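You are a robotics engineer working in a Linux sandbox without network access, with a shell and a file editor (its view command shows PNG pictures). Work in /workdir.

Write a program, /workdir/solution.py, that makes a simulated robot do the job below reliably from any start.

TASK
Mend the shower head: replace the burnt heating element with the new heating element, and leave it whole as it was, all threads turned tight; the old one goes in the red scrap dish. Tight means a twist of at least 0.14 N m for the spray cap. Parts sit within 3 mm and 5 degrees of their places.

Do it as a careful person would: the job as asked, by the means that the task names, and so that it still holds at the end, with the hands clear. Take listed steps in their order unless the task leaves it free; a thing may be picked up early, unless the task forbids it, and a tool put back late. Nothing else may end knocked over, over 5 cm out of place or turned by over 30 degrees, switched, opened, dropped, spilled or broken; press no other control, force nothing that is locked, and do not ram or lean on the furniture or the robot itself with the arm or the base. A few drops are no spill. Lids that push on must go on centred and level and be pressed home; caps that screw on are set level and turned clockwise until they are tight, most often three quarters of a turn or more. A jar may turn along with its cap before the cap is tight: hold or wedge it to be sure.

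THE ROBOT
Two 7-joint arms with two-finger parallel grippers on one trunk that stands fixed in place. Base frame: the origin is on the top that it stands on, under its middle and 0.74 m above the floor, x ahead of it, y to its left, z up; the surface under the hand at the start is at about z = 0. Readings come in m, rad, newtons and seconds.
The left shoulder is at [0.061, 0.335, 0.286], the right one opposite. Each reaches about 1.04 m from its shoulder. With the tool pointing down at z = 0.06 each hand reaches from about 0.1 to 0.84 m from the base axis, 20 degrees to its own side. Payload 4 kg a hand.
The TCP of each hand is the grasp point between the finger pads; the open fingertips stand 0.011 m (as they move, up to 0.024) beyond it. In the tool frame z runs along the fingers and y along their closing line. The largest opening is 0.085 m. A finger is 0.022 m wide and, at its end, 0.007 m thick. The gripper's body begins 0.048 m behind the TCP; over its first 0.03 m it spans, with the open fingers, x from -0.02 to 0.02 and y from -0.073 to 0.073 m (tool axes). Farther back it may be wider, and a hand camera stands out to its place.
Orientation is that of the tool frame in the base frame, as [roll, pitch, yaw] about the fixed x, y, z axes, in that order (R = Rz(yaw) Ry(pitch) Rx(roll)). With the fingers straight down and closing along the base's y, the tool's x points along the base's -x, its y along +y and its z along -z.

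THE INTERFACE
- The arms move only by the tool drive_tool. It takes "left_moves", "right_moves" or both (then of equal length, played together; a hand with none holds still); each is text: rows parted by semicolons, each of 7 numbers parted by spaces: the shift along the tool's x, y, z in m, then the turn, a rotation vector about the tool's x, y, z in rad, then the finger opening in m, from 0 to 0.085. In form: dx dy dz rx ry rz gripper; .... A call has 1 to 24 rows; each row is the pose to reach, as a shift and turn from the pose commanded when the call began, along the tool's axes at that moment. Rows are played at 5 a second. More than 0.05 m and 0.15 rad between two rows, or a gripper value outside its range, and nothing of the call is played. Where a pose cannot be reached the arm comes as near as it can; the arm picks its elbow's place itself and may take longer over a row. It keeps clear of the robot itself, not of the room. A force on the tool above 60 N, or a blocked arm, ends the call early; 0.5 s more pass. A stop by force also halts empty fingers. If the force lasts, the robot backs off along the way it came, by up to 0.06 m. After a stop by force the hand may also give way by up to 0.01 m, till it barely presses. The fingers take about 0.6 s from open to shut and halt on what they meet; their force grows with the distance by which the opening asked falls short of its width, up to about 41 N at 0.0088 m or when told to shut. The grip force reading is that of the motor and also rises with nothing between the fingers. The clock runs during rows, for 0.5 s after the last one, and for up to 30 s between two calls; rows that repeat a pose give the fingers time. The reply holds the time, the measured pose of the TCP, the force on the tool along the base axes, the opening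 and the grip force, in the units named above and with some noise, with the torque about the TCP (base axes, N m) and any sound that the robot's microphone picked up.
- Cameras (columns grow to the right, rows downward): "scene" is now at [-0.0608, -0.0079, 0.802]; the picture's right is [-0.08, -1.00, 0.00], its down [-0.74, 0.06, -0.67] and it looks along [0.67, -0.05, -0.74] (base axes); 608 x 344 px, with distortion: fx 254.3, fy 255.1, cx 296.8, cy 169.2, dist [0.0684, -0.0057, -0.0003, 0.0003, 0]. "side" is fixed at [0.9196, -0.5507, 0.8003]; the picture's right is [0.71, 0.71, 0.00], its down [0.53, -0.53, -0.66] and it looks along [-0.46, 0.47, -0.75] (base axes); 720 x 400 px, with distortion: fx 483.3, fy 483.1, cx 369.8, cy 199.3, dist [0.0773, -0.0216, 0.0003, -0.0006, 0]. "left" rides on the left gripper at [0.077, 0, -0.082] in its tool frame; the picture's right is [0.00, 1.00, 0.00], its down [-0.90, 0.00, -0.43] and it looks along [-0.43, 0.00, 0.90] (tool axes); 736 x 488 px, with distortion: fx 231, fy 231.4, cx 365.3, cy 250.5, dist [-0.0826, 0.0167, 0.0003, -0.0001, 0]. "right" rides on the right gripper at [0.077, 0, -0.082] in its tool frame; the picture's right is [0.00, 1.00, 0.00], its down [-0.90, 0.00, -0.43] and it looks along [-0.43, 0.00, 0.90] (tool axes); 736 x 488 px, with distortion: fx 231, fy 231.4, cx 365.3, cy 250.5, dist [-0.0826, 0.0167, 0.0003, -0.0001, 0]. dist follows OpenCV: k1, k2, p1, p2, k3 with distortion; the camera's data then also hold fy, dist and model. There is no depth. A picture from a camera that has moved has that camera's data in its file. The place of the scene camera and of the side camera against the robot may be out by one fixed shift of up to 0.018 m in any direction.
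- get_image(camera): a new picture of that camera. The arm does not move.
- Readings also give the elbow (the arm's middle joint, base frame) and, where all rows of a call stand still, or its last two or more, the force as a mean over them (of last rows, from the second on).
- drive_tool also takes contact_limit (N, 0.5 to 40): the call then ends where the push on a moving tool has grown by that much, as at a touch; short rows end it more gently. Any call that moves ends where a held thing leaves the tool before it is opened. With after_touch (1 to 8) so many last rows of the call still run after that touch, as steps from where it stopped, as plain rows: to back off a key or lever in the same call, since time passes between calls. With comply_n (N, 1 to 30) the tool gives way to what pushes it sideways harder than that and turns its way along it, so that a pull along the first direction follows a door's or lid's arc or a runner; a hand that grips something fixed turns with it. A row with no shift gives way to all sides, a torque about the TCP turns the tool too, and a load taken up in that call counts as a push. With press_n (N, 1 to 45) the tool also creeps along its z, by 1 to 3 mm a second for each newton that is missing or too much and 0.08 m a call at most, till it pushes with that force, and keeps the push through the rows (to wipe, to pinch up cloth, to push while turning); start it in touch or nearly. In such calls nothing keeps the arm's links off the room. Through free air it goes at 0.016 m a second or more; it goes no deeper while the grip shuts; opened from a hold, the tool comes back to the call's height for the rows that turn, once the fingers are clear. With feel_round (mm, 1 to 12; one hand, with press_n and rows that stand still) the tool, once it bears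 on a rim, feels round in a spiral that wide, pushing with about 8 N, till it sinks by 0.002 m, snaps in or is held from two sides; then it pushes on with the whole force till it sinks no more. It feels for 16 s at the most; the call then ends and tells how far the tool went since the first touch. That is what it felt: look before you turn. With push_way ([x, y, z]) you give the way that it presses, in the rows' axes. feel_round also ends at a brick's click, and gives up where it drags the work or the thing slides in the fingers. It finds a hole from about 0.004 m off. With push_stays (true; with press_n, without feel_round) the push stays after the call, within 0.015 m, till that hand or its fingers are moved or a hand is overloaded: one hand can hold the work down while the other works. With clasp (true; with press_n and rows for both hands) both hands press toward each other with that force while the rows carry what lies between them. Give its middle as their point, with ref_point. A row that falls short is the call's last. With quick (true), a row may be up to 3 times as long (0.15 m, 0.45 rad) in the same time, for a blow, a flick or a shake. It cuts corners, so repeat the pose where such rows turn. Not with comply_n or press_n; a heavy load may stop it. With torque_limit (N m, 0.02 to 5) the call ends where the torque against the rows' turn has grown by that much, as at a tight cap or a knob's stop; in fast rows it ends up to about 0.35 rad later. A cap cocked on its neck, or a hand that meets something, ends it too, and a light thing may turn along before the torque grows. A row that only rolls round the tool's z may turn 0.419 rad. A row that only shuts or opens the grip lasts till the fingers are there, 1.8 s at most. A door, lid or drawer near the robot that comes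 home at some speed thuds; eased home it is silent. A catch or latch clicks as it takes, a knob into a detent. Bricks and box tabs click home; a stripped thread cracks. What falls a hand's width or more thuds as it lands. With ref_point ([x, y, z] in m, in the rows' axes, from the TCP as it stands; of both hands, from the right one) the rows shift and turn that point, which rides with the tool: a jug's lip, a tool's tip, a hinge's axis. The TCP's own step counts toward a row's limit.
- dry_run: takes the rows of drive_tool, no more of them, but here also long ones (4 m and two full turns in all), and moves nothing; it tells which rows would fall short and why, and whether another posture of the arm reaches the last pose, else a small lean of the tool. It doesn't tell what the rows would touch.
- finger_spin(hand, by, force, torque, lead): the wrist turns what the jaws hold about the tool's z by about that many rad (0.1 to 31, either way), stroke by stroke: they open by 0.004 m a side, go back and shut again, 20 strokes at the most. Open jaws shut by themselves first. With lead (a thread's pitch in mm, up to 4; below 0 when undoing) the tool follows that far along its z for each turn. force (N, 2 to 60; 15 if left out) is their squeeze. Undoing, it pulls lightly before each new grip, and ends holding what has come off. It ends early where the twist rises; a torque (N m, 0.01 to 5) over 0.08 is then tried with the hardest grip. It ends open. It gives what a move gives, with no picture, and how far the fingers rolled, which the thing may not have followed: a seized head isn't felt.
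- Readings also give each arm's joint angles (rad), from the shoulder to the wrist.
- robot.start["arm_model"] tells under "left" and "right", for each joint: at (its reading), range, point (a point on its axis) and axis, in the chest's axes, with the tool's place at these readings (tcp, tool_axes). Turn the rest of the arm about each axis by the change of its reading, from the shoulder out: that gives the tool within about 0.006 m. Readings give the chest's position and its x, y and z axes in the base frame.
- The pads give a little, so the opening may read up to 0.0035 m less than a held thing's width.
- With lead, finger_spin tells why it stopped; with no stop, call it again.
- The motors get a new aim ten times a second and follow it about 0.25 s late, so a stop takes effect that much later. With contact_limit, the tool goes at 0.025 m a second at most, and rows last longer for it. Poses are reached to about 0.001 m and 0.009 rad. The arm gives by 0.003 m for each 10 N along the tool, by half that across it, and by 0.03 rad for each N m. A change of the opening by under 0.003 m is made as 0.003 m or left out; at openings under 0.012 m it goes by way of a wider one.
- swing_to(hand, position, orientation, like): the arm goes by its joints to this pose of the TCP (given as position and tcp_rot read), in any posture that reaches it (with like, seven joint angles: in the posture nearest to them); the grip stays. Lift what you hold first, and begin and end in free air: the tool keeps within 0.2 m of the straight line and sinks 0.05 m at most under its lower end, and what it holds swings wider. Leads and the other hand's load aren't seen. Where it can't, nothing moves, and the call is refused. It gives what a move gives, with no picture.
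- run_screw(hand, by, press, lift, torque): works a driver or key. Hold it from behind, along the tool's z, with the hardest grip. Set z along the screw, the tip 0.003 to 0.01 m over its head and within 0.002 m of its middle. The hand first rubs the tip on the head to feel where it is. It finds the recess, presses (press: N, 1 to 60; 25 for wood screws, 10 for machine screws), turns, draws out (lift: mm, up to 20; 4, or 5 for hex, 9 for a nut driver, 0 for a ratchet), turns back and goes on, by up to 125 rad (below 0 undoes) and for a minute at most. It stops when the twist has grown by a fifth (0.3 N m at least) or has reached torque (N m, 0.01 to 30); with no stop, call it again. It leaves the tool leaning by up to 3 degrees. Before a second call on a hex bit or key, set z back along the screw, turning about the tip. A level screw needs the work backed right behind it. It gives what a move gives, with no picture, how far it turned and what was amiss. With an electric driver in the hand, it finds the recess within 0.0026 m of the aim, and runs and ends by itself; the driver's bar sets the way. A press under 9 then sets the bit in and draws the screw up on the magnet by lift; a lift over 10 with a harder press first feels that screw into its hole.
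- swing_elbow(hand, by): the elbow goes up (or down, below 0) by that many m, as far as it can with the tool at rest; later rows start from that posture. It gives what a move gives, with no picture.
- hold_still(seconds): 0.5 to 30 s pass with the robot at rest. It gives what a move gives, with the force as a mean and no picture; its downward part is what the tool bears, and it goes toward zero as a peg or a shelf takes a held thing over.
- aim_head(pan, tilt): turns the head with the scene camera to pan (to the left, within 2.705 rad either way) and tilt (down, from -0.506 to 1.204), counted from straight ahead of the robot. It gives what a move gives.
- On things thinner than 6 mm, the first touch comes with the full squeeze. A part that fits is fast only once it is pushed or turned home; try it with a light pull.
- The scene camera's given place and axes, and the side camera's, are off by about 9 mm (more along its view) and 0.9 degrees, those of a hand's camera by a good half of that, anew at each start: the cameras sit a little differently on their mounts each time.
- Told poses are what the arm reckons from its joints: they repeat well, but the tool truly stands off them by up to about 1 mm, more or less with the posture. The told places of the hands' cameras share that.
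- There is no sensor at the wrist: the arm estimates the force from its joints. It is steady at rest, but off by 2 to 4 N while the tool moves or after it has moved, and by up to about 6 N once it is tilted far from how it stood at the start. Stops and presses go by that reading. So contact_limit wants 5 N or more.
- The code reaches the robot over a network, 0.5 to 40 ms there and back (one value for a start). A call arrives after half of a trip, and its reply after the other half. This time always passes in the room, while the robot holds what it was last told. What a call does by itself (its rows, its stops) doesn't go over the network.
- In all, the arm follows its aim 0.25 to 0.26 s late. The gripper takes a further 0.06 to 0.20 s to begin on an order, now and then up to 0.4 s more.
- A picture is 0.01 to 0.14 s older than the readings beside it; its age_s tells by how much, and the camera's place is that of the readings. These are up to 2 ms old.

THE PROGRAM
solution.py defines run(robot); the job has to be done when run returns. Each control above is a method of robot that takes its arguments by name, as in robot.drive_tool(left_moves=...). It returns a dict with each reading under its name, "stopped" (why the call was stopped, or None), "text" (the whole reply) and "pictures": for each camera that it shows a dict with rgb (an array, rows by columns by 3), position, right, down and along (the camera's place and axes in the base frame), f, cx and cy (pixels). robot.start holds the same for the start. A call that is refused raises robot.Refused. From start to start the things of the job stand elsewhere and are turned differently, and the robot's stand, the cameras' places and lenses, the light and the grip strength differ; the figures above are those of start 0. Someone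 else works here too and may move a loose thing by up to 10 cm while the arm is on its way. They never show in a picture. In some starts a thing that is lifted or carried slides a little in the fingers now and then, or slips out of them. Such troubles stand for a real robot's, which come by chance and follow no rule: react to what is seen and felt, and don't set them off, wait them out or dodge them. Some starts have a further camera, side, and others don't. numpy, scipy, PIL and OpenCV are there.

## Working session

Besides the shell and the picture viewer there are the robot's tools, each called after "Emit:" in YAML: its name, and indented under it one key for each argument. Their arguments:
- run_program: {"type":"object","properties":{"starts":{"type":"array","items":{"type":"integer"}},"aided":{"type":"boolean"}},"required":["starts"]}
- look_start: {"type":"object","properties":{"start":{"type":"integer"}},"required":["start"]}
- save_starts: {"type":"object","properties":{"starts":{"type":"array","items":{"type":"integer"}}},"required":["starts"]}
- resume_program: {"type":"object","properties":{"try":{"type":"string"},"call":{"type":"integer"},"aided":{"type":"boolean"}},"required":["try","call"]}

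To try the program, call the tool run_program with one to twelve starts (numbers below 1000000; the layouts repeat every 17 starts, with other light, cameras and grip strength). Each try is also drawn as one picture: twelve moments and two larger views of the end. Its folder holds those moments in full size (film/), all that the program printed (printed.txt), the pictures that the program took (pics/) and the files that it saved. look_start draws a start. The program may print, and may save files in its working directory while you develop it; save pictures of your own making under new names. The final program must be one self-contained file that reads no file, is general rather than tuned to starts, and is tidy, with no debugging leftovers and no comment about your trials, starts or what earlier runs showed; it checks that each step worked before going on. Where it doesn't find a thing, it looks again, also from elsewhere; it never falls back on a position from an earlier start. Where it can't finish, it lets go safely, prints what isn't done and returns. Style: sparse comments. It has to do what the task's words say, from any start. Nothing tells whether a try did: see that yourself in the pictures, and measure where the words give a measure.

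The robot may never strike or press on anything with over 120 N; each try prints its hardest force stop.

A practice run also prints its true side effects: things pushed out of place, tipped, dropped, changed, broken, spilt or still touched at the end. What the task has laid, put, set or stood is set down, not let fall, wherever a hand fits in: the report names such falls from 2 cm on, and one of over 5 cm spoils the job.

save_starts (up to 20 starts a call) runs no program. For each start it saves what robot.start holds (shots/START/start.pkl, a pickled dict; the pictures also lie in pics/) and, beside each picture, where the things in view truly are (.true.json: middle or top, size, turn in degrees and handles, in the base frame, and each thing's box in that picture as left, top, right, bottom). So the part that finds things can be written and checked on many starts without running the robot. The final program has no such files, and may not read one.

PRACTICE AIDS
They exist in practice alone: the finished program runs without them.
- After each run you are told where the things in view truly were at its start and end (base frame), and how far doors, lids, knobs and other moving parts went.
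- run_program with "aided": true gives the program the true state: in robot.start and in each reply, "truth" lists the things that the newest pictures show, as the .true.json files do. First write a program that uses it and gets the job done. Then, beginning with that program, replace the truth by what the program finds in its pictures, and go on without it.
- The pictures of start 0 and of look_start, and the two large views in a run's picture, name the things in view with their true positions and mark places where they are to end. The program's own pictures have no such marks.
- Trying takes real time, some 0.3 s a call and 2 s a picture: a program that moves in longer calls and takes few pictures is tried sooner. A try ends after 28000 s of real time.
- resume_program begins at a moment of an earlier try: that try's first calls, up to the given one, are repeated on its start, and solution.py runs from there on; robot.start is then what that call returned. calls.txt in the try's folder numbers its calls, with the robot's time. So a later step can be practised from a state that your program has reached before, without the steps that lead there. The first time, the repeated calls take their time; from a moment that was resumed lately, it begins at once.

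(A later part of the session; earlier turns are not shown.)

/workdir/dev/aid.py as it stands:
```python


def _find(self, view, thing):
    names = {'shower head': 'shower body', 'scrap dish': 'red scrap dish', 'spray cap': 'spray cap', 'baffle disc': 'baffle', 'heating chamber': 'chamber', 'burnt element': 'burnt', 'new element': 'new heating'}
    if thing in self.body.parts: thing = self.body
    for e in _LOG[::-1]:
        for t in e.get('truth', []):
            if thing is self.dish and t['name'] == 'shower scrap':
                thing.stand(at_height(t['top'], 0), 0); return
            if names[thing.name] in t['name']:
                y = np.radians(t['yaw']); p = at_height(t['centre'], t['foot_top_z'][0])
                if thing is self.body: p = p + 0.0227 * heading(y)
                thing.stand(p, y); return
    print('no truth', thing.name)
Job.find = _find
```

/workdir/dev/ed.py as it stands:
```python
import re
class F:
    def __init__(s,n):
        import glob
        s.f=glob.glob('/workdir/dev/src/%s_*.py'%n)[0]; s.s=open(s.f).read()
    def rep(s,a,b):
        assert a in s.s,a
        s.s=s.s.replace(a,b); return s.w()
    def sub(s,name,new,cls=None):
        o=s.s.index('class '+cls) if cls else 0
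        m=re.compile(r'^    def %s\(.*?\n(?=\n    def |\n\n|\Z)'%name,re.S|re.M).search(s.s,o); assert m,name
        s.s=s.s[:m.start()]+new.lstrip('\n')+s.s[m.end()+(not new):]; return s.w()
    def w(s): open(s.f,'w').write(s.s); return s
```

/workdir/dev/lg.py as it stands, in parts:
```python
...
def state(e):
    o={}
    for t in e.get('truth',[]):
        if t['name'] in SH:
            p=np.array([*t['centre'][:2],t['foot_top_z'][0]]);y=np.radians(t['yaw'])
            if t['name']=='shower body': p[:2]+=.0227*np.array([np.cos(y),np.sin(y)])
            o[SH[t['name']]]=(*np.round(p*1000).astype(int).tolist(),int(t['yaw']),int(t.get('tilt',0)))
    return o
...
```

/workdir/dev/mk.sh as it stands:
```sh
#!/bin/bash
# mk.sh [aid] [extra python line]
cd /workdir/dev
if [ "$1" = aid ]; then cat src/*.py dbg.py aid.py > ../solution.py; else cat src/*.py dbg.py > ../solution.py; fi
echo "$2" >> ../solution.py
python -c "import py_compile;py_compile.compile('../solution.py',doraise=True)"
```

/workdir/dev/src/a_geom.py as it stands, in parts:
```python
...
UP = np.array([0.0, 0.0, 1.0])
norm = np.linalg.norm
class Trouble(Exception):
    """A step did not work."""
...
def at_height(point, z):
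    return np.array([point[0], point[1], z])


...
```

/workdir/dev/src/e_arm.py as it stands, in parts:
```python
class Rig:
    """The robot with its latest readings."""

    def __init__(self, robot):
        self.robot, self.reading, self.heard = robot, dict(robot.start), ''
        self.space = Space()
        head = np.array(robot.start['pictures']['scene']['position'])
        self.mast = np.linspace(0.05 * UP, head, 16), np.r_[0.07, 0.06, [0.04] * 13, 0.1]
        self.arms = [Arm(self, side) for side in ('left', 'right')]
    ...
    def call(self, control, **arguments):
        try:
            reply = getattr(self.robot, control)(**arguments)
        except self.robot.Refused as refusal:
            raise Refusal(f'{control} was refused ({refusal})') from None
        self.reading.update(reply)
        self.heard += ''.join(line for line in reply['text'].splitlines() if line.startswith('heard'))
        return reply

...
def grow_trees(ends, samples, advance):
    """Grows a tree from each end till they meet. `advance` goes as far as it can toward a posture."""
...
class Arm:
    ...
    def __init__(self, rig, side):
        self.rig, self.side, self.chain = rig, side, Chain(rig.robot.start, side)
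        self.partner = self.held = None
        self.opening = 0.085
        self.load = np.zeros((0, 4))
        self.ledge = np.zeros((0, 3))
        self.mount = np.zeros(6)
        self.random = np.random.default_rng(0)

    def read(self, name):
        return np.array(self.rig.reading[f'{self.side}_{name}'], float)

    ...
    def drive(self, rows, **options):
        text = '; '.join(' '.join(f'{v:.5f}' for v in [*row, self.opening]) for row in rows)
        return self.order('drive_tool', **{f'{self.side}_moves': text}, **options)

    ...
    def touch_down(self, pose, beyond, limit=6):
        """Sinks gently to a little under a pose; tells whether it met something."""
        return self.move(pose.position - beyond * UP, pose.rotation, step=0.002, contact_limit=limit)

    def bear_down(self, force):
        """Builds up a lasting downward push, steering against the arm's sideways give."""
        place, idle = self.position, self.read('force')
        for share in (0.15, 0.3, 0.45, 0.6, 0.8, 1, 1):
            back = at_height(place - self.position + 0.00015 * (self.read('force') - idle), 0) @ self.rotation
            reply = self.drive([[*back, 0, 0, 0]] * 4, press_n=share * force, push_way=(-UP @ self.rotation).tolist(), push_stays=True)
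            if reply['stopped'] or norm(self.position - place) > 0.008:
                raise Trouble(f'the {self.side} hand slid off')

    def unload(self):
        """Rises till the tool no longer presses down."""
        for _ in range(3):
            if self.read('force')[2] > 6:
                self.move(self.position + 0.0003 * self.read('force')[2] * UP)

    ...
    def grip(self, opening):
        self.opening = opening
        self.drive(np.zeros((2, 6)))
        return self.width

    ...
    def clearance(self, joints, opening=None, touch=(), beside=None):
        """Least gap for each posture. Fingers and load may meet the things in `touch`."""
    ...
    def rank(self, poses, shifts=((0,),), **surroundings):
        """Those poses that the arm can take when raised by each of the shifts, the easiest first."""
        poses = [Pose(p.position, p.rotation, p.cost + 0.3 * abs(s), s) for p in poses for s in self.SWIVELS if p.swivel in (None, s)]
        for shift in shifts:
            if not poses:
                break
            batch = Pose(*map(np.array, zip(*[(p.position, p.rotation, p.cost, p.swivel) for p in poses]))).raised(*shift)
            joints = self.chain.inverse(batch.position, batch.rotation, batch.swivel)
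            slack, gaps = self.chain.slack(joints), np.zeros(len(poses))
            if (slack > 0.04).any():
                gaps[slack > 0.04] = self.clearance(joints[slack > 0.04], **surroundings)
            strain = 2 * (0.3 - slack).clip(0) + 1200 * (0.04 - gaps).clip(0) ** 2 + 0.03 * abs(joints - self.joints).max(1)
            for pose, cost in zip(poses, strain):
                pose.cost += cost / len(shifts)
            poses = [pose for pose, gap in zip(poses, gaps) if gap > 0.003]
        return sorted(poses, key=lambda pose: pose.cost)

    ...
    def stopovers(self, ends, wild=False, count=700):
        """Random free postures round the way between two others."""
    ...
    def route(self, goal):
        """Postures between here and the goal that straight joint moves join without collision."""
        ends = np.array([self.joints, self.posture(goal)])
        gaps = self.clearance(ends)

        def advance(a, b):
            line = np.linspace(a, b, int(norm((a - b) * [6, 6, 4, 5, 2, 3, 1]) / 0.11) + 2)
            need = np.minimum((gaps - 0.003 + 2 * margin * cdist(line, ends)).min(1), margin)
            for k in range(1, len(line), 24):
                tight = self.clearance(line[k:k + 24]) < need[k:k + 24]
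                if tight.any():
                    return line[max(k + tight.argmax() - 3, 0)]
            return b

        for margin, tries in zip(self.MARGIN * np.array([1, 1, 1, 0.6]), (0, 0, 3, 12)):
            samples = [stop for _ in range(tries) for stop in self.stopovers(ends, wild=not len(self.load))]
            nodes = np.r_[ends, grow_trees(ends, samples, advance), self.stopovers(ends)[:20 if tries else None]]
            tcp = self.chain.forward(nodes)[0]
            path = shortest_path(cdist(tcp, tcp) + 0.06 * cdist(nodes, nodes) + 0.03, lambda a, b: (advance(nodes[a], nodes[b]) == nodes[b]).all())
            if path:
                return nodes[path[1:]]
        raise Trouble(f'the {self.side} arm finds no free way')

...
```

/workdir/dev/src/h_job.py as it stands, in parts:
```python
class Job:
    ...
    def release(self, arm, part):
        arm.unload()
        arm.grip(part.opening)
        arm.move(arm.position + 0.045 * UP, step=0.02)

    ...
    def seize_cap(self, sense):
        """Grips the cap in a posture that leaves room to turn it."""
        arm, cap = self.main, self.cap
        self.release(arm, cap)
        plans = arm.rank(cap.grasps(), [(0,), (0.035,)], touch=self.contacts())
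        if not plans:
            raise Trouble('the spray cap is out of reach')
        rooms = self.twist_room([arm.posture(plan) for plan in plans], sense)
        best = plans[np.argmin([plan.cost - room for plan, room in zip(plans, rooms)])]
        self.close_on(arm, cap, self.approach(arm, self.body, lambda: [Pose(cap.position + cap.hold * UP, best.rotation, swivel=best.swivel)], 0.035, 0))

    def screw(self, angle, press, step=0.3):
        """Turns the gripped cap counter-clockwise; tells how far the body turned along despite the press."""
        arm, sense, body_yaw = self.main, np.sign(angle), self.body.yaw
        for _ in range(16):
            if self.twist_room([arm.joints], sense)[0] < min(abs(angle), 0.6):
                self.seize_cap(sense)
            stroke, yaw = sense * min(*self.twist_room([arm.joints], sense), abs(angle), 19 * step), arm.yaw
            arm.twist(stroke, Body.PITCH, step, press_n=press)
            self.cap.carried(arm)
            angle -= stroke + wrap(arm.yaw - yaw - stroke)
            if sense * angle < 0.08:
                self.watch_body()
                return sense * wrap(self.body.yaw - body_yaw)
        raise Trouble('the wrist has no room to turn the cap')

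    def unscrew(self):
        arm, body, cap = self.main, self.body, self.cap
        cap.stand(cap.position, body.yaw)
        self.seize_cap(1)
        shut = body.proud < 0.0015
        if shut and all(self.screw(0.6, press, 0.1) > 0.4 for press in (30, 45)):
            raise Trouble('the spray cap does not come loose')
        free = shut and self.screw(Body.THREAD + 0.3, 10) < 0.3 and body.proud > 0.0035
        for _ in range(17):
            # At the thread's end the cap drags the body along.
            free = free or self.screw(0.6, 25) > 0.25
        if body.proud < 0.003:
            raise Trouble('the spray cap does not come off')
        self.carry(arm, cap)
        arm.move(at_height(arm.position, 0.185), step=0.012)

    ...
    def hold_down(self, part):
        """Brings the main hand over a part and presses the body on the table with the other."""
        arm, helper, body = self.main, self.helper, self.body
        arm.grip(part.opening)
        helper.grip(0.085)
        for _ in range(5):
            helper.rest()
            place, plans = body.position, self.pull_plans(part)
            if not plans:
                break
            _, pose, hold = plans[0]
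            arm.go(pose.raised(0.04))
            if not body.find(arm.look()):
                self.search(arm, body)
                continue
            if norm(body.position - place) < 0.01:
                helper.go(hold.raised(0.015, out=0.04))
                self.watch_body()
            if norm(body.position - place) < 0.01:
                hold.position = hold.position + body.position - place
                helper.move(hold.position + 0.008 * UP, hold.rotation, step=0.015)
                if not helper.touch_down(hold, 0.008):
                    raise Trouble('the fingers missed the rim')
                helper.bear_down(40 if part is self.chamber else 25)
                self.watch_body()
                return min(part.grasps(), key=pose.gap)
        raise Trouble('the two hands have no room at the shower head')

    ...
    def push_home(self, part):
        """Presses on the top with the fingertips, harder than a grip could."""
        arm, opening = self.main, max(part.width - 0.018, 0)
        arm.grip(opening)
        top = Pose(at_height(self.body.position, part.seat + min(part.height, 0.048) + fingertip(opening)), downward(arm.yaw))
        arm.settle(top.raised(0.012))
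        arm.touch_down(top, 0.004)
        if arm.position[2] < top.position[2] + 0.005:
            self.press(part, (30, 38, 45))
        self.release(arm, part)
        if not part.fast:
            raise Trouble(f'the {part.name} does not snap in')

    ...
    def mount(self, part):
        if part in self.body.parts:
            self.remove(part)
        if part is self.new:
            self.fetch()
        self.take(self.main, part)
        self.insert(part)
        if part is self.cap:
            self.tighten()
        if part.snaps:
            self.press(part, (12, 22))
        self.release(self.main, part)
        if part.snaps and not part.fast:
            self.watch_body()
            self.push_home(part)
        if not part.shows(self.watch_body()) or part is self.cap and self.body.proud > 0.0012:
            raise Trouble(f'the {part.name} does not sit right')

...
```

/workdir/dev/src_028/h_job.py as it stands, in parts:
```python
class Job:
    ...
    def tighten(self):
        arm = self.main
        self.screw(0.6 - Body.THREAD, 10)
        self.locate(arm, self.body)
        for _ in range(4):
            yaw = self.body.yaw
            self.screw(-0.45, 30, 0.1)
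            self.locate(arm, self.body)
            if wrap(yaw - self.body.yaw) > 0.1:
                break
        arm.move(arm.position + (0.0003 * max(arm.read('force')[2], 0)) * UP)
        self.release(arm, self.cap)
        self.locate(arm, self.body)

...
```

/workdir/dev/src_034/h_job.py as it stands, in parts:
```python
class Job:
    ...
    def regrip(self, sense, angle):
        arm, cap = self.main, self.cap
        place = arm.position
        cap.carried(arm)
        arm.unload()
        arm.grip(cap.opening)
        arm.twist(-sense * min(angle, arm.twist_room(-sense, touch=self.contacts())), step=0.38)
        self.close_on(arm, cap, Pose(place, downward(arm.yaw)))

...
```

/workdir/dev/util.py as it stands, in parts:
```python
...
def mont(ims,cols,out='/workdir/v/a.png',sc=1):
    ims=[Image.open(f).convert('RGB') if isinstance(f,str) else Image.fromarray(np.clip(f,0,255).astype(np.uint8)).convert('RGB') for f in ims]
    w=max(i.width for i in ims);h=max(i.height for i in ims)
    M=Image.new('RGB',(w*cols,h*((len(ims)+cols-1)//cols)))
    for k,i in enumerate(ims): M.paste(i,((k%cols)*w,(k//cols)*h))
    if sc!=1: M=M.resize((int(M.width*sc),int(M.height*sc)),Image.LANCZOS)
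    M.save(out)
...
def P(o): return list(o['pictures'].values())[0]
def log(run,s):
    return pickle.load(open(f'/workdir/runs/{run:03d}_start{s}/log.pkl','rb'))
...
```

View /workdir/v/a.png

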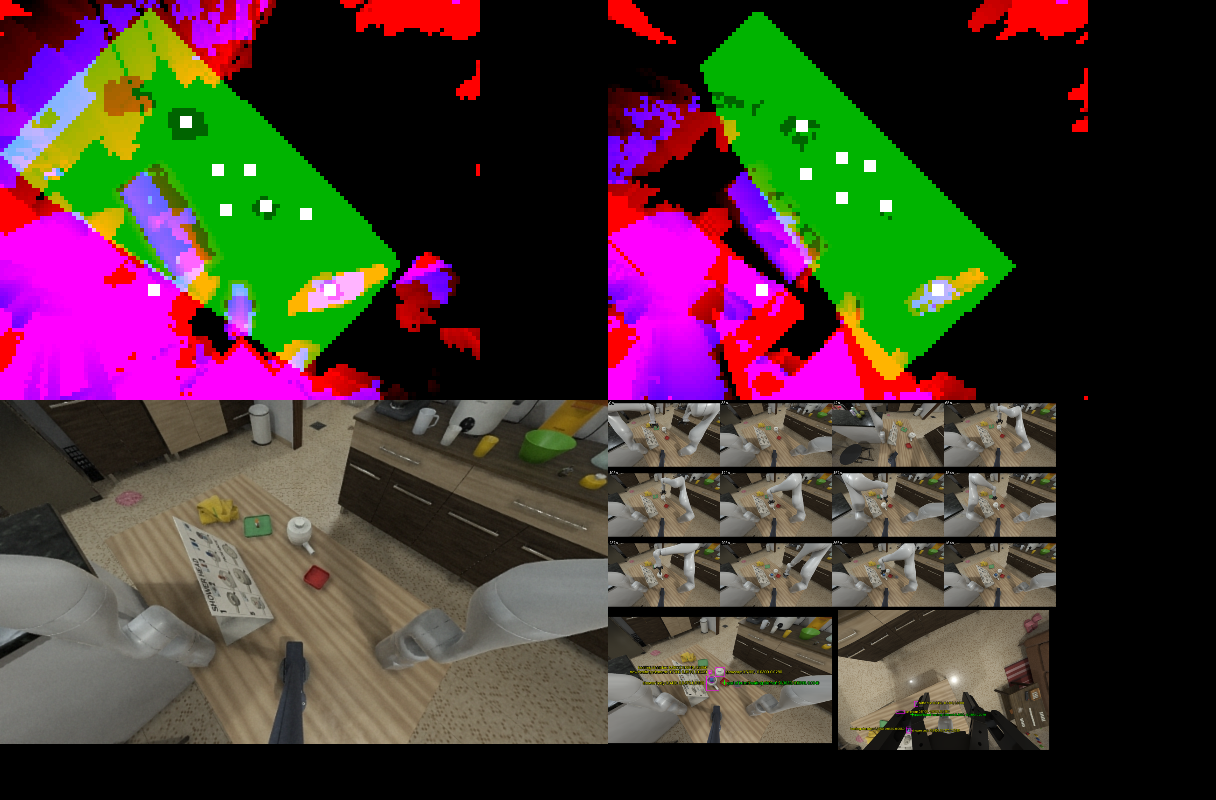

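```bash
cd /workdir/dev; cat > x.py <<'EOF'
from ed import F
e=F('e')
e.rep("        self.mount = np.zeros(6)\n","        self.mount = np.zeros(6)\n        self.passed, self.shunned = [], []  # postures of earlier ways, and those that did not work\n")
e.rep("""            for pose, cost in zip(poses, strain):""","""            strain += sum((1 - norm((joints - posture)[:, :4], axis=1) / 1.2).clip(0) for posture in self.shunned)
            for pose, cost in zip(poses, strain):""")
e.rep("nodes = np.r_[ends, grow_trees(ends, samples, advance), self.stopovers(ends)[:20 if tries else None]]",
      "nodes = np.vstack([ends, *self.passed[-30:], grow_trees(ends, samples, advance), self.stopovers(ends)[:20 if tries else None]])")
e.rep("""                return nodes[path[1:]]
        raise""","""                self.passed += [nodes[k] for k in path[1:-1] if k >= 2 + len(self.passed[-30:])]
                return nodes[path[1:]]
        self.shunned.append(ends[1])
        raise""")
e.rep("*self.passed[-30:], grow","*known, grow").rep("k >= 2 + len(self.passed[-30:])","k >= 2 + len(known)")
e.rep("        gaps = self.clearance(ends)\n","        gaps, known = self.clearance(ends), [] if self.held else self.passed[-30:]\n")
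e.sub('bear_down','''
    def bear_down(self, force):
        """Builds up a downward push, steering against the arm's sideways give."""
        place, idle = self.position, self.read('force')
        for push in np.linspace(0, force, 7)[1:]:
            back = at_height(place - self.position + 0.00015 * (self.read('force') - idle), 0) @ self.rotation
            reply = self.drive([[*back, 0, 0, 0]] * 4, press_n=push, push_way=(-UP @ self.rotation).tolist())
            if reply['stopped'] or norm(self.position - place) > 0.008:
                self.shunned.append(self.joints)
                raise Trouble(f'the {self.side} hand does not get a hold')
''')
h=F('h')
h.rep("bear_down(40 if part is self.chamber else 25)","bear_down(32 if part is self.chamber else 20)")
h.rep("""        self.release(arm, cap)
        plans =""","""        plans =""")
h.rep("""                self.seize_cap(sense)""","""                self.release(arm, self.cap)
                self.seize_cap(sense)""")
h.rep("""        self.seize_cap(1)""","""        arm.grip(cap.opening)
        self.seize_cap(1)""")
EOF
python x.py; ./mk.sh x ""
```

```text
(no output)
```

Emit:
run_program:
  starts: [111,119,121,122]
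  aided: true

```text
start 111: the program ran to its end; ended at 974 s after 631 calls; force stops 0; side effects: none; picture: runs/036_start111/film.png
truly, at the start (base frame, m): shower body middle [0.663, -0.21, 0.033], turned 1.0 degrees; new heating element middle [0.879, -0.189, 0.026], turned -7.0 degrees; spray cap middle [0.685, -0.21, 0.084], turned 1.0 degrees; shower scrap top [0.427, -0.2, 0.004], turned 3.0 degrees; shower leaflet middle [0.661, 0.126, 0.133], turned -10.0 degrees; red scrap dish middle [0.427, -0.2, 0.013], turned 3.0 degrees
truly, at the end (base frame, m): shower body middle [0.527, -0.261, 0.033], turned 38.0 degrees; baffle disc middle [0.388, -0.061, 0.008], turned 33.0 degrees; new heating element middle [0.545, -0.247, 0.058], turned 37.0 degrees; heating chamber middle [0.545, -0.247, 0.066], turned 35.0 degrees; spray cap middle [0.612, -0.105, 0.028], turned -109.0 degrees; burnt heating element middle [0.429, -0.198, 0.026], turned 45.0 degrees; shower scrap top [0.427, -0.2, 0.004], turned 3.0 degrees
  T@304 mount/push_home
Trouble: the heating chamber does not snap in.
   > 339 withdraw/move/order stopped in row 5 (left hand): the held thing left the tool; the commanded pose is now the measured one
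  T@385 mount/push_home
Trouble: the heating chamber does not snap in.
  T@465 mount/push_home
Trouble: the heating chamber does not snap in.
  T@546 mount/push_home
Trouble: the heating chamber does not snap in.
   > 580 withdraw/move/order stopped in row 5 (left hand): the held thing left the tool; the commanded pose is now the measured one
  T@626 mount/push_home
Trouble: the heating chamber does not snap in.
Stopped because the heating chamber does not snap in. Not done: put in the heating chamber; put in the baffle disc; put in the spray cap; put the shower head back; clear the hands
cpu 81

start 119: the program ran to its end; ended at 609 s after 375 calls; force stops 0; side effects: none; picture: runs/036_start119/film.png
truly, at the start (base frame, m): shower body middle [0.615, -0.154, 0.033], turned 38.0 degrees; new heating element middle [0.841, -0.154, 0.026], turned 24.0 degrees; spray cap middle [0.633, -0.14, 0.084], turned 38.0 degrees; shower scrap top [0.431, -0.183, 0.004], turned 6.0 degrees; shower leaflet middle [0.665, 0.152, 0.133], turned -10.0 degrees; red scrap dish middle [0.431, -0.183, 0.013], turned 6.0 degrees
truly, at the end (base frame, m): shower body middle [0.615, -0.154, 0.033], turned 37.0 degrees; new heating element middle [0.633, -0.14, 0.058], turned 37.0 degrees; spray cap middle [0.633, -0.14, 0.084], turned 32.0 degrees; burnt heating element middle [0.433, -0.184, 0.026], turned 90.0 degrees; shower scrap top [0.431, -0.183, 0.004], turned 6.0 degrees
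The new element is in, the shower head is shut tight and the burnt element is in the dish.
cpu 46

start 121: the program ran to its end; ended at 704 s after 405 calls; force stops 0; side effects: none; picture: runs/036_start121/film.png
truly, at the start (base frame, m): shower body middle [0.577, -0.024, 0.033], turned 31.0 degrees; new heating element middle [0.673, 0.204, 0.026], turned 10.0 degrees; spray cap middle [0.596, -0.012, 0.084], turned 31.0 degrees; shower scrap top [0.363, -0.089, 0.004], turned 55.0 degrees; shower leaflet middle [0.308, 0.275, 0.133], turned 32.0 degrees; small green tray middle [0.673, 0.204, 0.006], turned 10.0 degrees; red scrap dish middle [0.363, -0.089, 0.013], turned 55.0 degrees
truly, at the end (base frame, m): shower body middle [0.577, -0.024, 0.033], turned 31.0 degrees; new heating element middle [0.597, -0.012, 0.058], turned 31.0 degrees; spray cap middle [0.597, -0.012, 0.084], turned 26.0 degrees; burnt heating element middle [0.362, -0.089, 0.026], turned 0.0 degrees; shower scrap top [0.363, -0.089, 0.004], turned 55.0 degrees
truly, parts that move: syrup box flap turns from 0 (shut) to 150 (open) degrees: 4 at the start, 4 to 4 on the way, 4 at the end
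  T@164 remove/pull/hold_down/go/route
Trouble: the left arm finds no free way.
The new element is in, the shower head is shut tight and the burnt element is in the dish.
cpu 69

start 122: the program ran to its end; ended at 727 s after 419 calls; force stops 0; side effects: none; picture: runs/036_start122/film.png
truly, at the start (base frame, m): shower body middle [0.534, -0.041, 0.033], turned 24.0 degrees; new heating element middle [0.663, 0.177, 0.026], turned 49.0 degrees; spray cap middle [0.555, -0.032, 0.084], turned 24.0 degrees; shower scrap top [0.375, -0.134, 0.004], turned 45.0 degrees; shower leaflet middle [0.319, 0.283, 0.133], turned 39.0 degrees; small green tray middle [0.663, 0.177, 0.006], turned 49.0 degrees; red scrap dish middle [0.375, -0.134, 0.013], turned 45.0 degrees
truly, at the end (base frame, m): shower body middle [0.534, -0.041, 0.033], turned 23.0 degrees; new heating element middle [0.555, -0.032, 0.058], turned 24.0 degrees; spray cap middle [0.555, -0.032, 0.084], turned 17.0 degrees; burnt heating element middle [0.373, -0.134, 0.026], turned 0.0 degrees; shower scrap top [0.375, -0.134, 0.004], turned 45.0 degrees
truly, parts that move: syrup box flap turns from 0 (shut) to 150 (open) degrees: 4 at the start, 4 to 4 on the way, 4 at the end
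  T@156 remove/pull/hold_down/go/route
Trouble: the left arm finds no free way.
  T@164 remove/pull/hold_down/go/route
Trouble: the left arm finds no free way.
The new element is in, the shower head is shut tight and the burnt element is in the dish.
cpu 90
```

```bash
cd /workdir/dev; python lg.py 36 111 286 304 | cut -c1-130; python lg.py 36 111 326 341 | cut -c1-150; python lg.py 36 111 370 385 press| cut -c1-130
```

```text
286 492 settle/move/order r 554.6 -265.4 103.5 y-1 w43.7 F1,-1,0   H(554,-266,49,36,0)
287 493 settle/move/order r 556.1 -265.1 103.6 y-1 w43.7 F3,0,-1   H(555,-266,49,36,0)
288 494 settle/move/order r 555.0 -265.2 103.2 y-1 w43.7 F4,2,1   H(554,-266,49,36,0)
289 496 touch_down/move/order r 555.3 -265.3 91.6 y-1 w43.7 F1,0,1  STOP H(554,-266,37,36,0)
290 498 mount/press/order r 555.7 -265.1 91.5 y-1 w43.7 F-3,-0,12 T0.14  H(555,-266,37,36,0)
291 499 mount/press/order r 555.7 -265.0 91.4 y-1 w43.7 F-5,-1,22 T0.14  H(555,-265,37,36,0)
292 500 unload/move/order r 555.5 -265.0 91.5 y-1 w43.7 F-1,-0,10   H(554,-265,37,36,0)
293 500 unload/move/order r 555.6 -265.0 91.5 y-1 w43.7 F-1,0,7   H(555,-265,37,36,0)
294 501 unload/move/order r 555.6 -265.0 91.6 y-1 w43.7 F-0,0,3   
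295 502 release/grip/order r 555.5 -265.0 91.2 y-1 w62.4 F0,-0,3   H(554,-265,37,36,0)
296 503 release/move/order r 555.1 -265.0 136.2 y-1 w62.4 F-0,0,1   
297 503 watch_body/look/look r 555.1 -265.0 136.2 y-1 w62.4 F-0,0,1   
298 505 push_home/grip/order r 555.2 -264.9 136.5 y-1 w26.5 F0,0,1   
299 506 settle/move/order r 557.3 -264.9 118.7 y-1 w26.5 F1,0,0   
300 506 settle/move/order r 557.1 -265.0 118.1 y-1 w26.5 F0,1,0   
301 507 settle/move/order r 556.9 -265.0 119.5 y-1 w26.5 F3,0,-1   
302 509 touch_down/move/order r 556.4 -265.1 113.2 y-1 w26.5 F0,-0,2  STOP 
303 510 release/grip/order r 556.3 -265.1 113.1 y-1 w62.4 F0,0,1   
304 512 release/move/order r 556.6 -265.2 158.3 y-1 w62.4 F2,0,1   
326 554 close_on/move/order r 556.8 -264.7 130.1 y-0 w62.4 F3,-0,-0   
327 556 close_on/move/order r 556.8 -266.4 90.0 y-0 w61.9 F1,-2,2   H(554,-265,37,36,0)
328 557 settle/move/order r 556.4 -265.9 89.8 y0 w61.9 F3,-4,0   
329 558 settle/move/order r 556.4 -265.9 89.9 y0 w61.9 F3,-4,0   
330 559 settle/move/order r 556.2 -265.3 89.9 y0 w61.9 F3,-4,0   N(554,-265,36,35,0)
331 559 settle/move/order r 556.3 -265.0 89.8 y0 w62.4 F2,-4,1   
332 560 settle/move/order r 556.3 -264.9 89.7 y0 w62.4 F2,-4,1   
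333 562 close_on/grip/order r 557.0 -264.2 90.7 y0 w43.3 F0,0,0   H(554,-265,37,35,1)
334 563 pull/move/order r 556.8 -264.5 150.0 y0 w43.3 F-0,-1,1   H(554,-265,97,35,1)
335 564 unload/move/order l 530.1 -267.7 75.8 y-176 w86.3 F4,-6,20   B(553,-265,0,36,0) N(553,-264,36,35,0) H(555,-265,96,35,1)
336 565 unload/move/order l 529.0 -266.4 76.8 y-177 w86.1 F4,-6,15   B(552,-264,0,36,0) N(552,-263,36,35,0)
337 566 unload/move/order l 528.2 -264.7 77.3 y-178 w86.1 F3,-4,11   B(551,-262,0,36,0) N(552,-262,36,35,0)
338 566 withdraw/grip/order l 528.1 -264.6 77.4 y-178 w86.1 F3,-4,11   
339 568 withdraw/move/order l 524.5 -260.2 83.3 y180 w85.3 F1,-0,-2  STOP B(549,-259,0,36,0) N(549,-259,36,36,0)
340 570 withdraw/move/order l 485.6 -260.7 114.4 y180 w85.3 F1,-1,-1   
341 575 go/swing/order l 485.3 -208.2 172.1 y-179 w85.3 F1,-1,-2   
370 615 mount/press/order r 551.9 -257.8 90.4 y1 w43.7 F-3,-1,11 T-0.01  H(551,-258,37,38,1)
371 616 mount/press/order r 553.3 -257.4 90.2 y1 w43.7 F-5,-2,22 T-0.11  B(551,-259,0,36,0) N(551,-258,36,36,0) H(552,-258,37,37,0
```

```bash
cd /workdir/dev; cat > t29.py <<'EOF'
from lg import *
ims=[]
for d in sorted(glob.glob('/workdir/runs/03[3-6]*/log.pkl')):
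    S,L=pickle.load(open(d,'rb'))
    for k,e in enumerate(L):
        if 'push_home' in e['who'] and 'touch_down' in e['who']:
            side='left' if 'left_moves' in e['args'] else 'right';R=Rotation.from_euler('xyz',e[side+'_tcp_rot']).as_matrix()
            H=state(e)['H'];print(d.split('/')[3],k+1,'z',e[side+'_position'][2],'w',e[side+'_grip_width'],'off',((np.array(H[:3])/1000-e[side+'_position'])@R*1000)[:2].round(1),'F',L[k-1][side+'_force'][2],e[side+'_force'][2],'next z',L[k+1][side+'_position'][2])
S,L=log(36,111);print(L[301]['text'][-400:]);print(L[301]['stopped'])
EOF
python t29.py
```

```text
033_start103 260 z 0.1094 w 0.0208 off [ 0.7 -0.2] F 0.6 1.7 next z 0.1054
033_start104 337 z 0.1098 w 0.0199 off [ 0.6 -0.3] F 0.1 1.3 next z 0.1088
033_start107 400 z 0.1093 w 0.0205 off [-0.4 -0.4] F 0.9 2.3 next z 0.1077
033_start108 297 z 0.1093 w 0.0195 off [-0.8  0.4] F 0.8 2.3 next z 0.1075
034_start106 280 z 0.1096 w 0.0196 off [ 0.5 -0.2] F -1.7 -0.4 next z 0.1064
034_start110 292 z 0.1092 w 0.02 off [0.5 0. ] F -2.3 -1.3 next z 0.1075
034_start111 332 z 0.1136 w 0.0204 off [ 1.5 -0.9] F 1.5 0.4 next z 0.1135
034_start111 411 z 0.1141 w 0.0204 off [ 0.4 -0.5] F 0.4 0.8 next z 0.1135
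034_start111 494 z 0.1138 w 0.0199 off [-0.6 -1.3] F 0.3 1.4 next z 0.1138
034_start111 590 z 0.1136 w 0.0204 off [-3.5 -1. ] F 0.3 3.7 next z 0.1135
034_start112 229 z 0.1091 w 0.0198 off [-0.2 -0.6] F -1.4 0.2 next z 0.1074
034_start114 276 z 0.1094 w 0.0196 off [-0.1  0.3] F 1.5 0.5 next z 0.1077
034_start117 300 z 0.1094 w 0.02 off [ 0.9 -0.3] F -0.5 1.5 next z 0.1078
034_start118 252 z 0.1092 w 0.02 off [-0.9 -0.4] F -0.1 1.8 next z 0.1074
036_start111 302 z 0.1132 w 0.0265 off [-2.4  0.4] F -0.7 2.0 next z 0.1131
036_start111 383 z 0.1133 w 0.0265 off [-2.3  0.5] F 0.8 3.3 next z 0.1133
036_start111 463 z 0.1133 w 0.0265 off [-2.  -2.1] F 0.9 0.9 next z 0.1132
036_start111 544 z 0.1132 w 0.0265 off [-2.8 -0.2] F -0.1 1.5 next z 0.113
036_start111 624 z 0.1133 w 0.0256 off [-2.4 -1.1] F 1.7 1.9 next z 0.1131
036_start122 322 z 0.1089 w 0.0264 off [-0.4  0. ] F -0.1 1.8 next z 0.1072
-0.134]
right_elbow: [0.315, -0.3048, 0.62]
right joints allow a turn about the tool's z of: [3.84, -4.014]
chest position: [0.0, 0.0001, 0.2858]
chest axes: [[1.0, 0.0, 0.0], [0.0, 1.0, 0.0], [0.0, 0.0, 1.0]]
head pan, tilt: [0.002, 1.0]
stopped in row 6 (right hand): the force on the tool changed by as much as was asked; the commanded pose now lies on the row's line, as far along as the tool got
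stopped in row 6 (right hand): the force on the tool changed by as much as was asked; the commanded pose now lies on the row's line, as far along as the tool got
```

```bash
cd /workdir/dev; cat > t29.py <<'EOF'
from lg import *
ims=[]
for s,k in ((111,297),(122,318)):
    S,L=log(36,s)
    k=max(i for i in range(k+2) if L[i]['pictures'])
    print([t for t in L[k]['truth'] if 'chamber' in t['name']],L[k]['who'])
    ims.append(cv2.resize(P(L[k])['rgb'][170:370,240:490],None,fx=2.4,fy=2.4,interpolation=cv2.INTER_CUBIC))
    print([ (e['who'][:2],e['right_position'][2]) for e in L if 'lower' in e['who'] and 'touch_down' in e['who']])
mont(ims,2)
EOF
python t29.py
```

```text
[{'name': 'heating chamber', 'centre': [0.554, -0.265, 0.066], 'size': [0.044, 0.044, 0.057], 'yaw': 36.0, 'tilt': 0, 'foot_top_z': [0.037, 0.094]}] ['mount', 'watch_body', 'look', 'look']
[(['bring_near', 'set_down'], 0.1197), (['fetch', 'park'], 0.0501), (['remove', 'park'], 0.0645), (['remove', 'park'], 0.0307), (['remove', 'park'], 0.0551), (['remove', 'discard'], 0.0567), (['mount', 'remove'], 0.0545), (['mount', 'remove'], 0.0538), (['mount', 'remove'], 0.0544), (['mount', 'remove'], 0.0542)]
[{'name': 'heating chamber', 'centre': [0.406, 0.03, 0.066], 'size': [0.044, 0.044, 0.057], 'yaw': 31.0, 'tilt': 0, 'foot_top_z': [0.037, 0.094]}] ['mount', 'watch_body', 'look', 'look']
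[(['bring_near', 'set_down'], 0.1182), (['fetch', 'park'], 0.6), (['remove', 'park'], 0.0625), (['remove', 'park'], 0.0298), (['remove', 'park'], 0.0538), (['remove', 'discard'], 0.0587), (['put_back', 'set_down'], 0.1193)]
```

View /workdir/v/a.png

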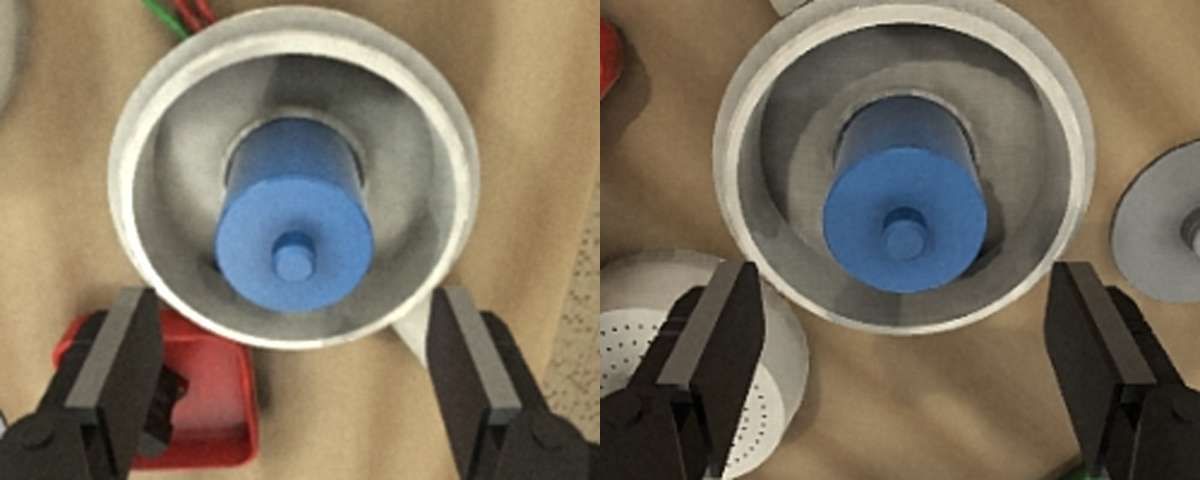

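```bash
cd /workdir/dev; cat > ../solution.py <<'EOF'
import numpy as np, pickle
def run(robot):
    def show(r): print(r['right_position'], r['right_force'], r['right_wrist_torque'], r['right_grip_width'], [l for l in r['text'].splitlines() if l.startswith(('heard','stopped'))])
    robot.get_image(camera='right')
    for f in (4, 8, 14, 20, 30, 38):
        show(robot.drive_tool(right_moves=';'.join(['0 0 0 0 0 0 0.026']*5), press_n=f))
    robot.get_image(camera='right')
EOF
```

```text
(no output)
```

Emit:
resume_program:
  try: "036_start111"
  call: 302
  aided: true

```text
start 111: the program ran to its end; ended at 519 s after 8 calls; force stops 0; side effects: shower cup is still touched; picture: runs/037_start111/film.png
truly, at the start (base frame, m): shower body middle [0.663, -0.21, 0.033], turned 1.0 degrees; new heating element middle [0.879, -0.189, 0.026], turned -7.0 degrees; spray cap middle [0.685, -0.21, 0.084], turned 1.0 degrees; shower scrap top [0.427, -0.2, 0.004], turned 3.0 degrees; shower leaflet middle [0.661, 0.126, 0.133], turned -10.0 degrees; red scrap dish middle [0.427, -0.2, 0.013], turned 3.0 degrees
truly, at the end (base frame, m): shower body middle [0.538, -0.278, 0.033], turned 35.0 degrees; baffle disc middle [0.388, -0.061, 0.008], turned 33.0 degrees; new heating element middle [0.556, -0.265, 0.058], turned 35.0 degrees; heating chamber middle [0.556, -0.265, 0.065], turned 36.0 degrees; spray cap middle [0.612, -0.105, 0.028], turned -109.0 degrees; burnt heating element middle [0.429, -0.198, 0.026], turned 45.0 degrees; shower scrap top [0.427, -0.2, 0.004], turned 3.0 degrees; red scrap dish middle [0.427, -0.2, 0.013], turned 3.0 degrees; small green tray middle [0.879, -0.189, 0.006], turned -7.0 degrees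; shower leaflet middle [0.661, 0.126, 0.133], turned -10.0 degrees
[0.5565, -0.2651, 0.1131] [-0.4, 0.1, 3.7] [-0.13, -0.07, -0.03] 0.0265 []
[0.5566, -0.2651, 0.1129] [-1.5, -0.3, 7.4] [-0.1, -0.01, -0.03] 0.0265 []
[0.5569, -0.2651, 0.1127] [-3.8, -0.5, 14.2] [-0.14, 0.02, -0.02] 0.0265 []
[0.5567, -0.265, 0.1125] [-4.7, -0.8, 21.0] [-0.18, 0.11, -0.02] 0.0269 []
[0.5591, -0.2646, 0.1112] [-4.7, 0.4, 26.9] [-0.03, 0.22, -0.09] 0.0239 ['heard: snap']
[0.5591, -0.2645, 0.111] [-8.7, -0.3, 39.0] [-0.03, 0.38, -0.1] 0.0248 []
```

```bash
cd /workdir/dev; python lg.py 36 111 125 140 close_on | cut -c1-120 | tail -4; cat > x.py <<'EOF'
from ed import F
e=F('e')
e.sub('bear_down','''
    def bear_down(self, force):
        """Changes the downward push by steps, against the arm's sideways give; tells whether it holds."""
        place, first = self.position, self.read('force')[2]
        for push in np.linspace(first, force, int(abs(force - first) / 7) + 2)[1:].clip(3):
            back = at_height(place - self.position + 0.00015 * self.read('force'), 0) @ self.rotation
            reply = self.drive([[*back, 0, 0, 0]] * 4, press_n=push, push_way=(-UP @ self.rotation).tolist())
            if reply['stopped'] or 'snap' in sounds(reply) or norm(self.position - place) > 0.008:
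                return False
        return True
''')
e.sub('unload','''
    def unload(self):
        if self.read('force')[2] > 7:
            self.bear_down(3)
''')
e.rep("''.join(line for line in reply['text'].splitlines() if line.startswith('heard'))","sounds(reply)")
e.rep("class Rig:","def sounds(reply):\n    return ''.join(line for line in reply['text'].splitlines() if line.startswith('heard'))\n\n\nclass Rig:")
h=F('h')
h.rep("""                if not helper.touch_down(hold, 0.008):
                    raise Trouble('the fingers missed the rim')
                helper.bear_down(32 if part is self.chamber else 20)
""","""                if not (helper.touch_down(hold, 0.008) and helper.bear_down(32 if part is self.chamber else 20)):
                    helper.shunned.append(helper.joints)
                    raise Trouble('the fingers get no hold on the rim')
""")
h.sub('press','''
    def press(self, part, force):
        if 'snap' not in self.rig.heard:
            self.main.bear_down(force)
        part.fast = 'snap' in self.rig.heard
''')
h.rep("self.press(part, (12, 22))","self.press(part, 22)")
h.rep("""        if arm.position[2] < top.position[2] + 0.005:
            self.press(part, (30, 38, 45))
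""","""        self.press(part, 45)
""")
h.rep("part.width - 0.018, 0)","part.width - 0.022, 0)")
EOF
python x.py; ./mk.sh x ""
```

```text
134 234 settle/move/order r 560.6 -268.9 113.8 y135 w40.3 F-1,1,3   
135 234 settle/move/order r 559.1 -268.8 113.7 y135 w40.3 F3,-1,1   D(556,-268,84,37,1)
136 235 settle/move/order r 559.2 -268.8 113.7 y135 w40.3 F2,-1,1   
137 236 close_on/grip/order r 559.3 -268.6 115.3 y135 w21.6 F1,-2,6   B(556,-269,0,36,0) D(557,-268,84,33,0)
```

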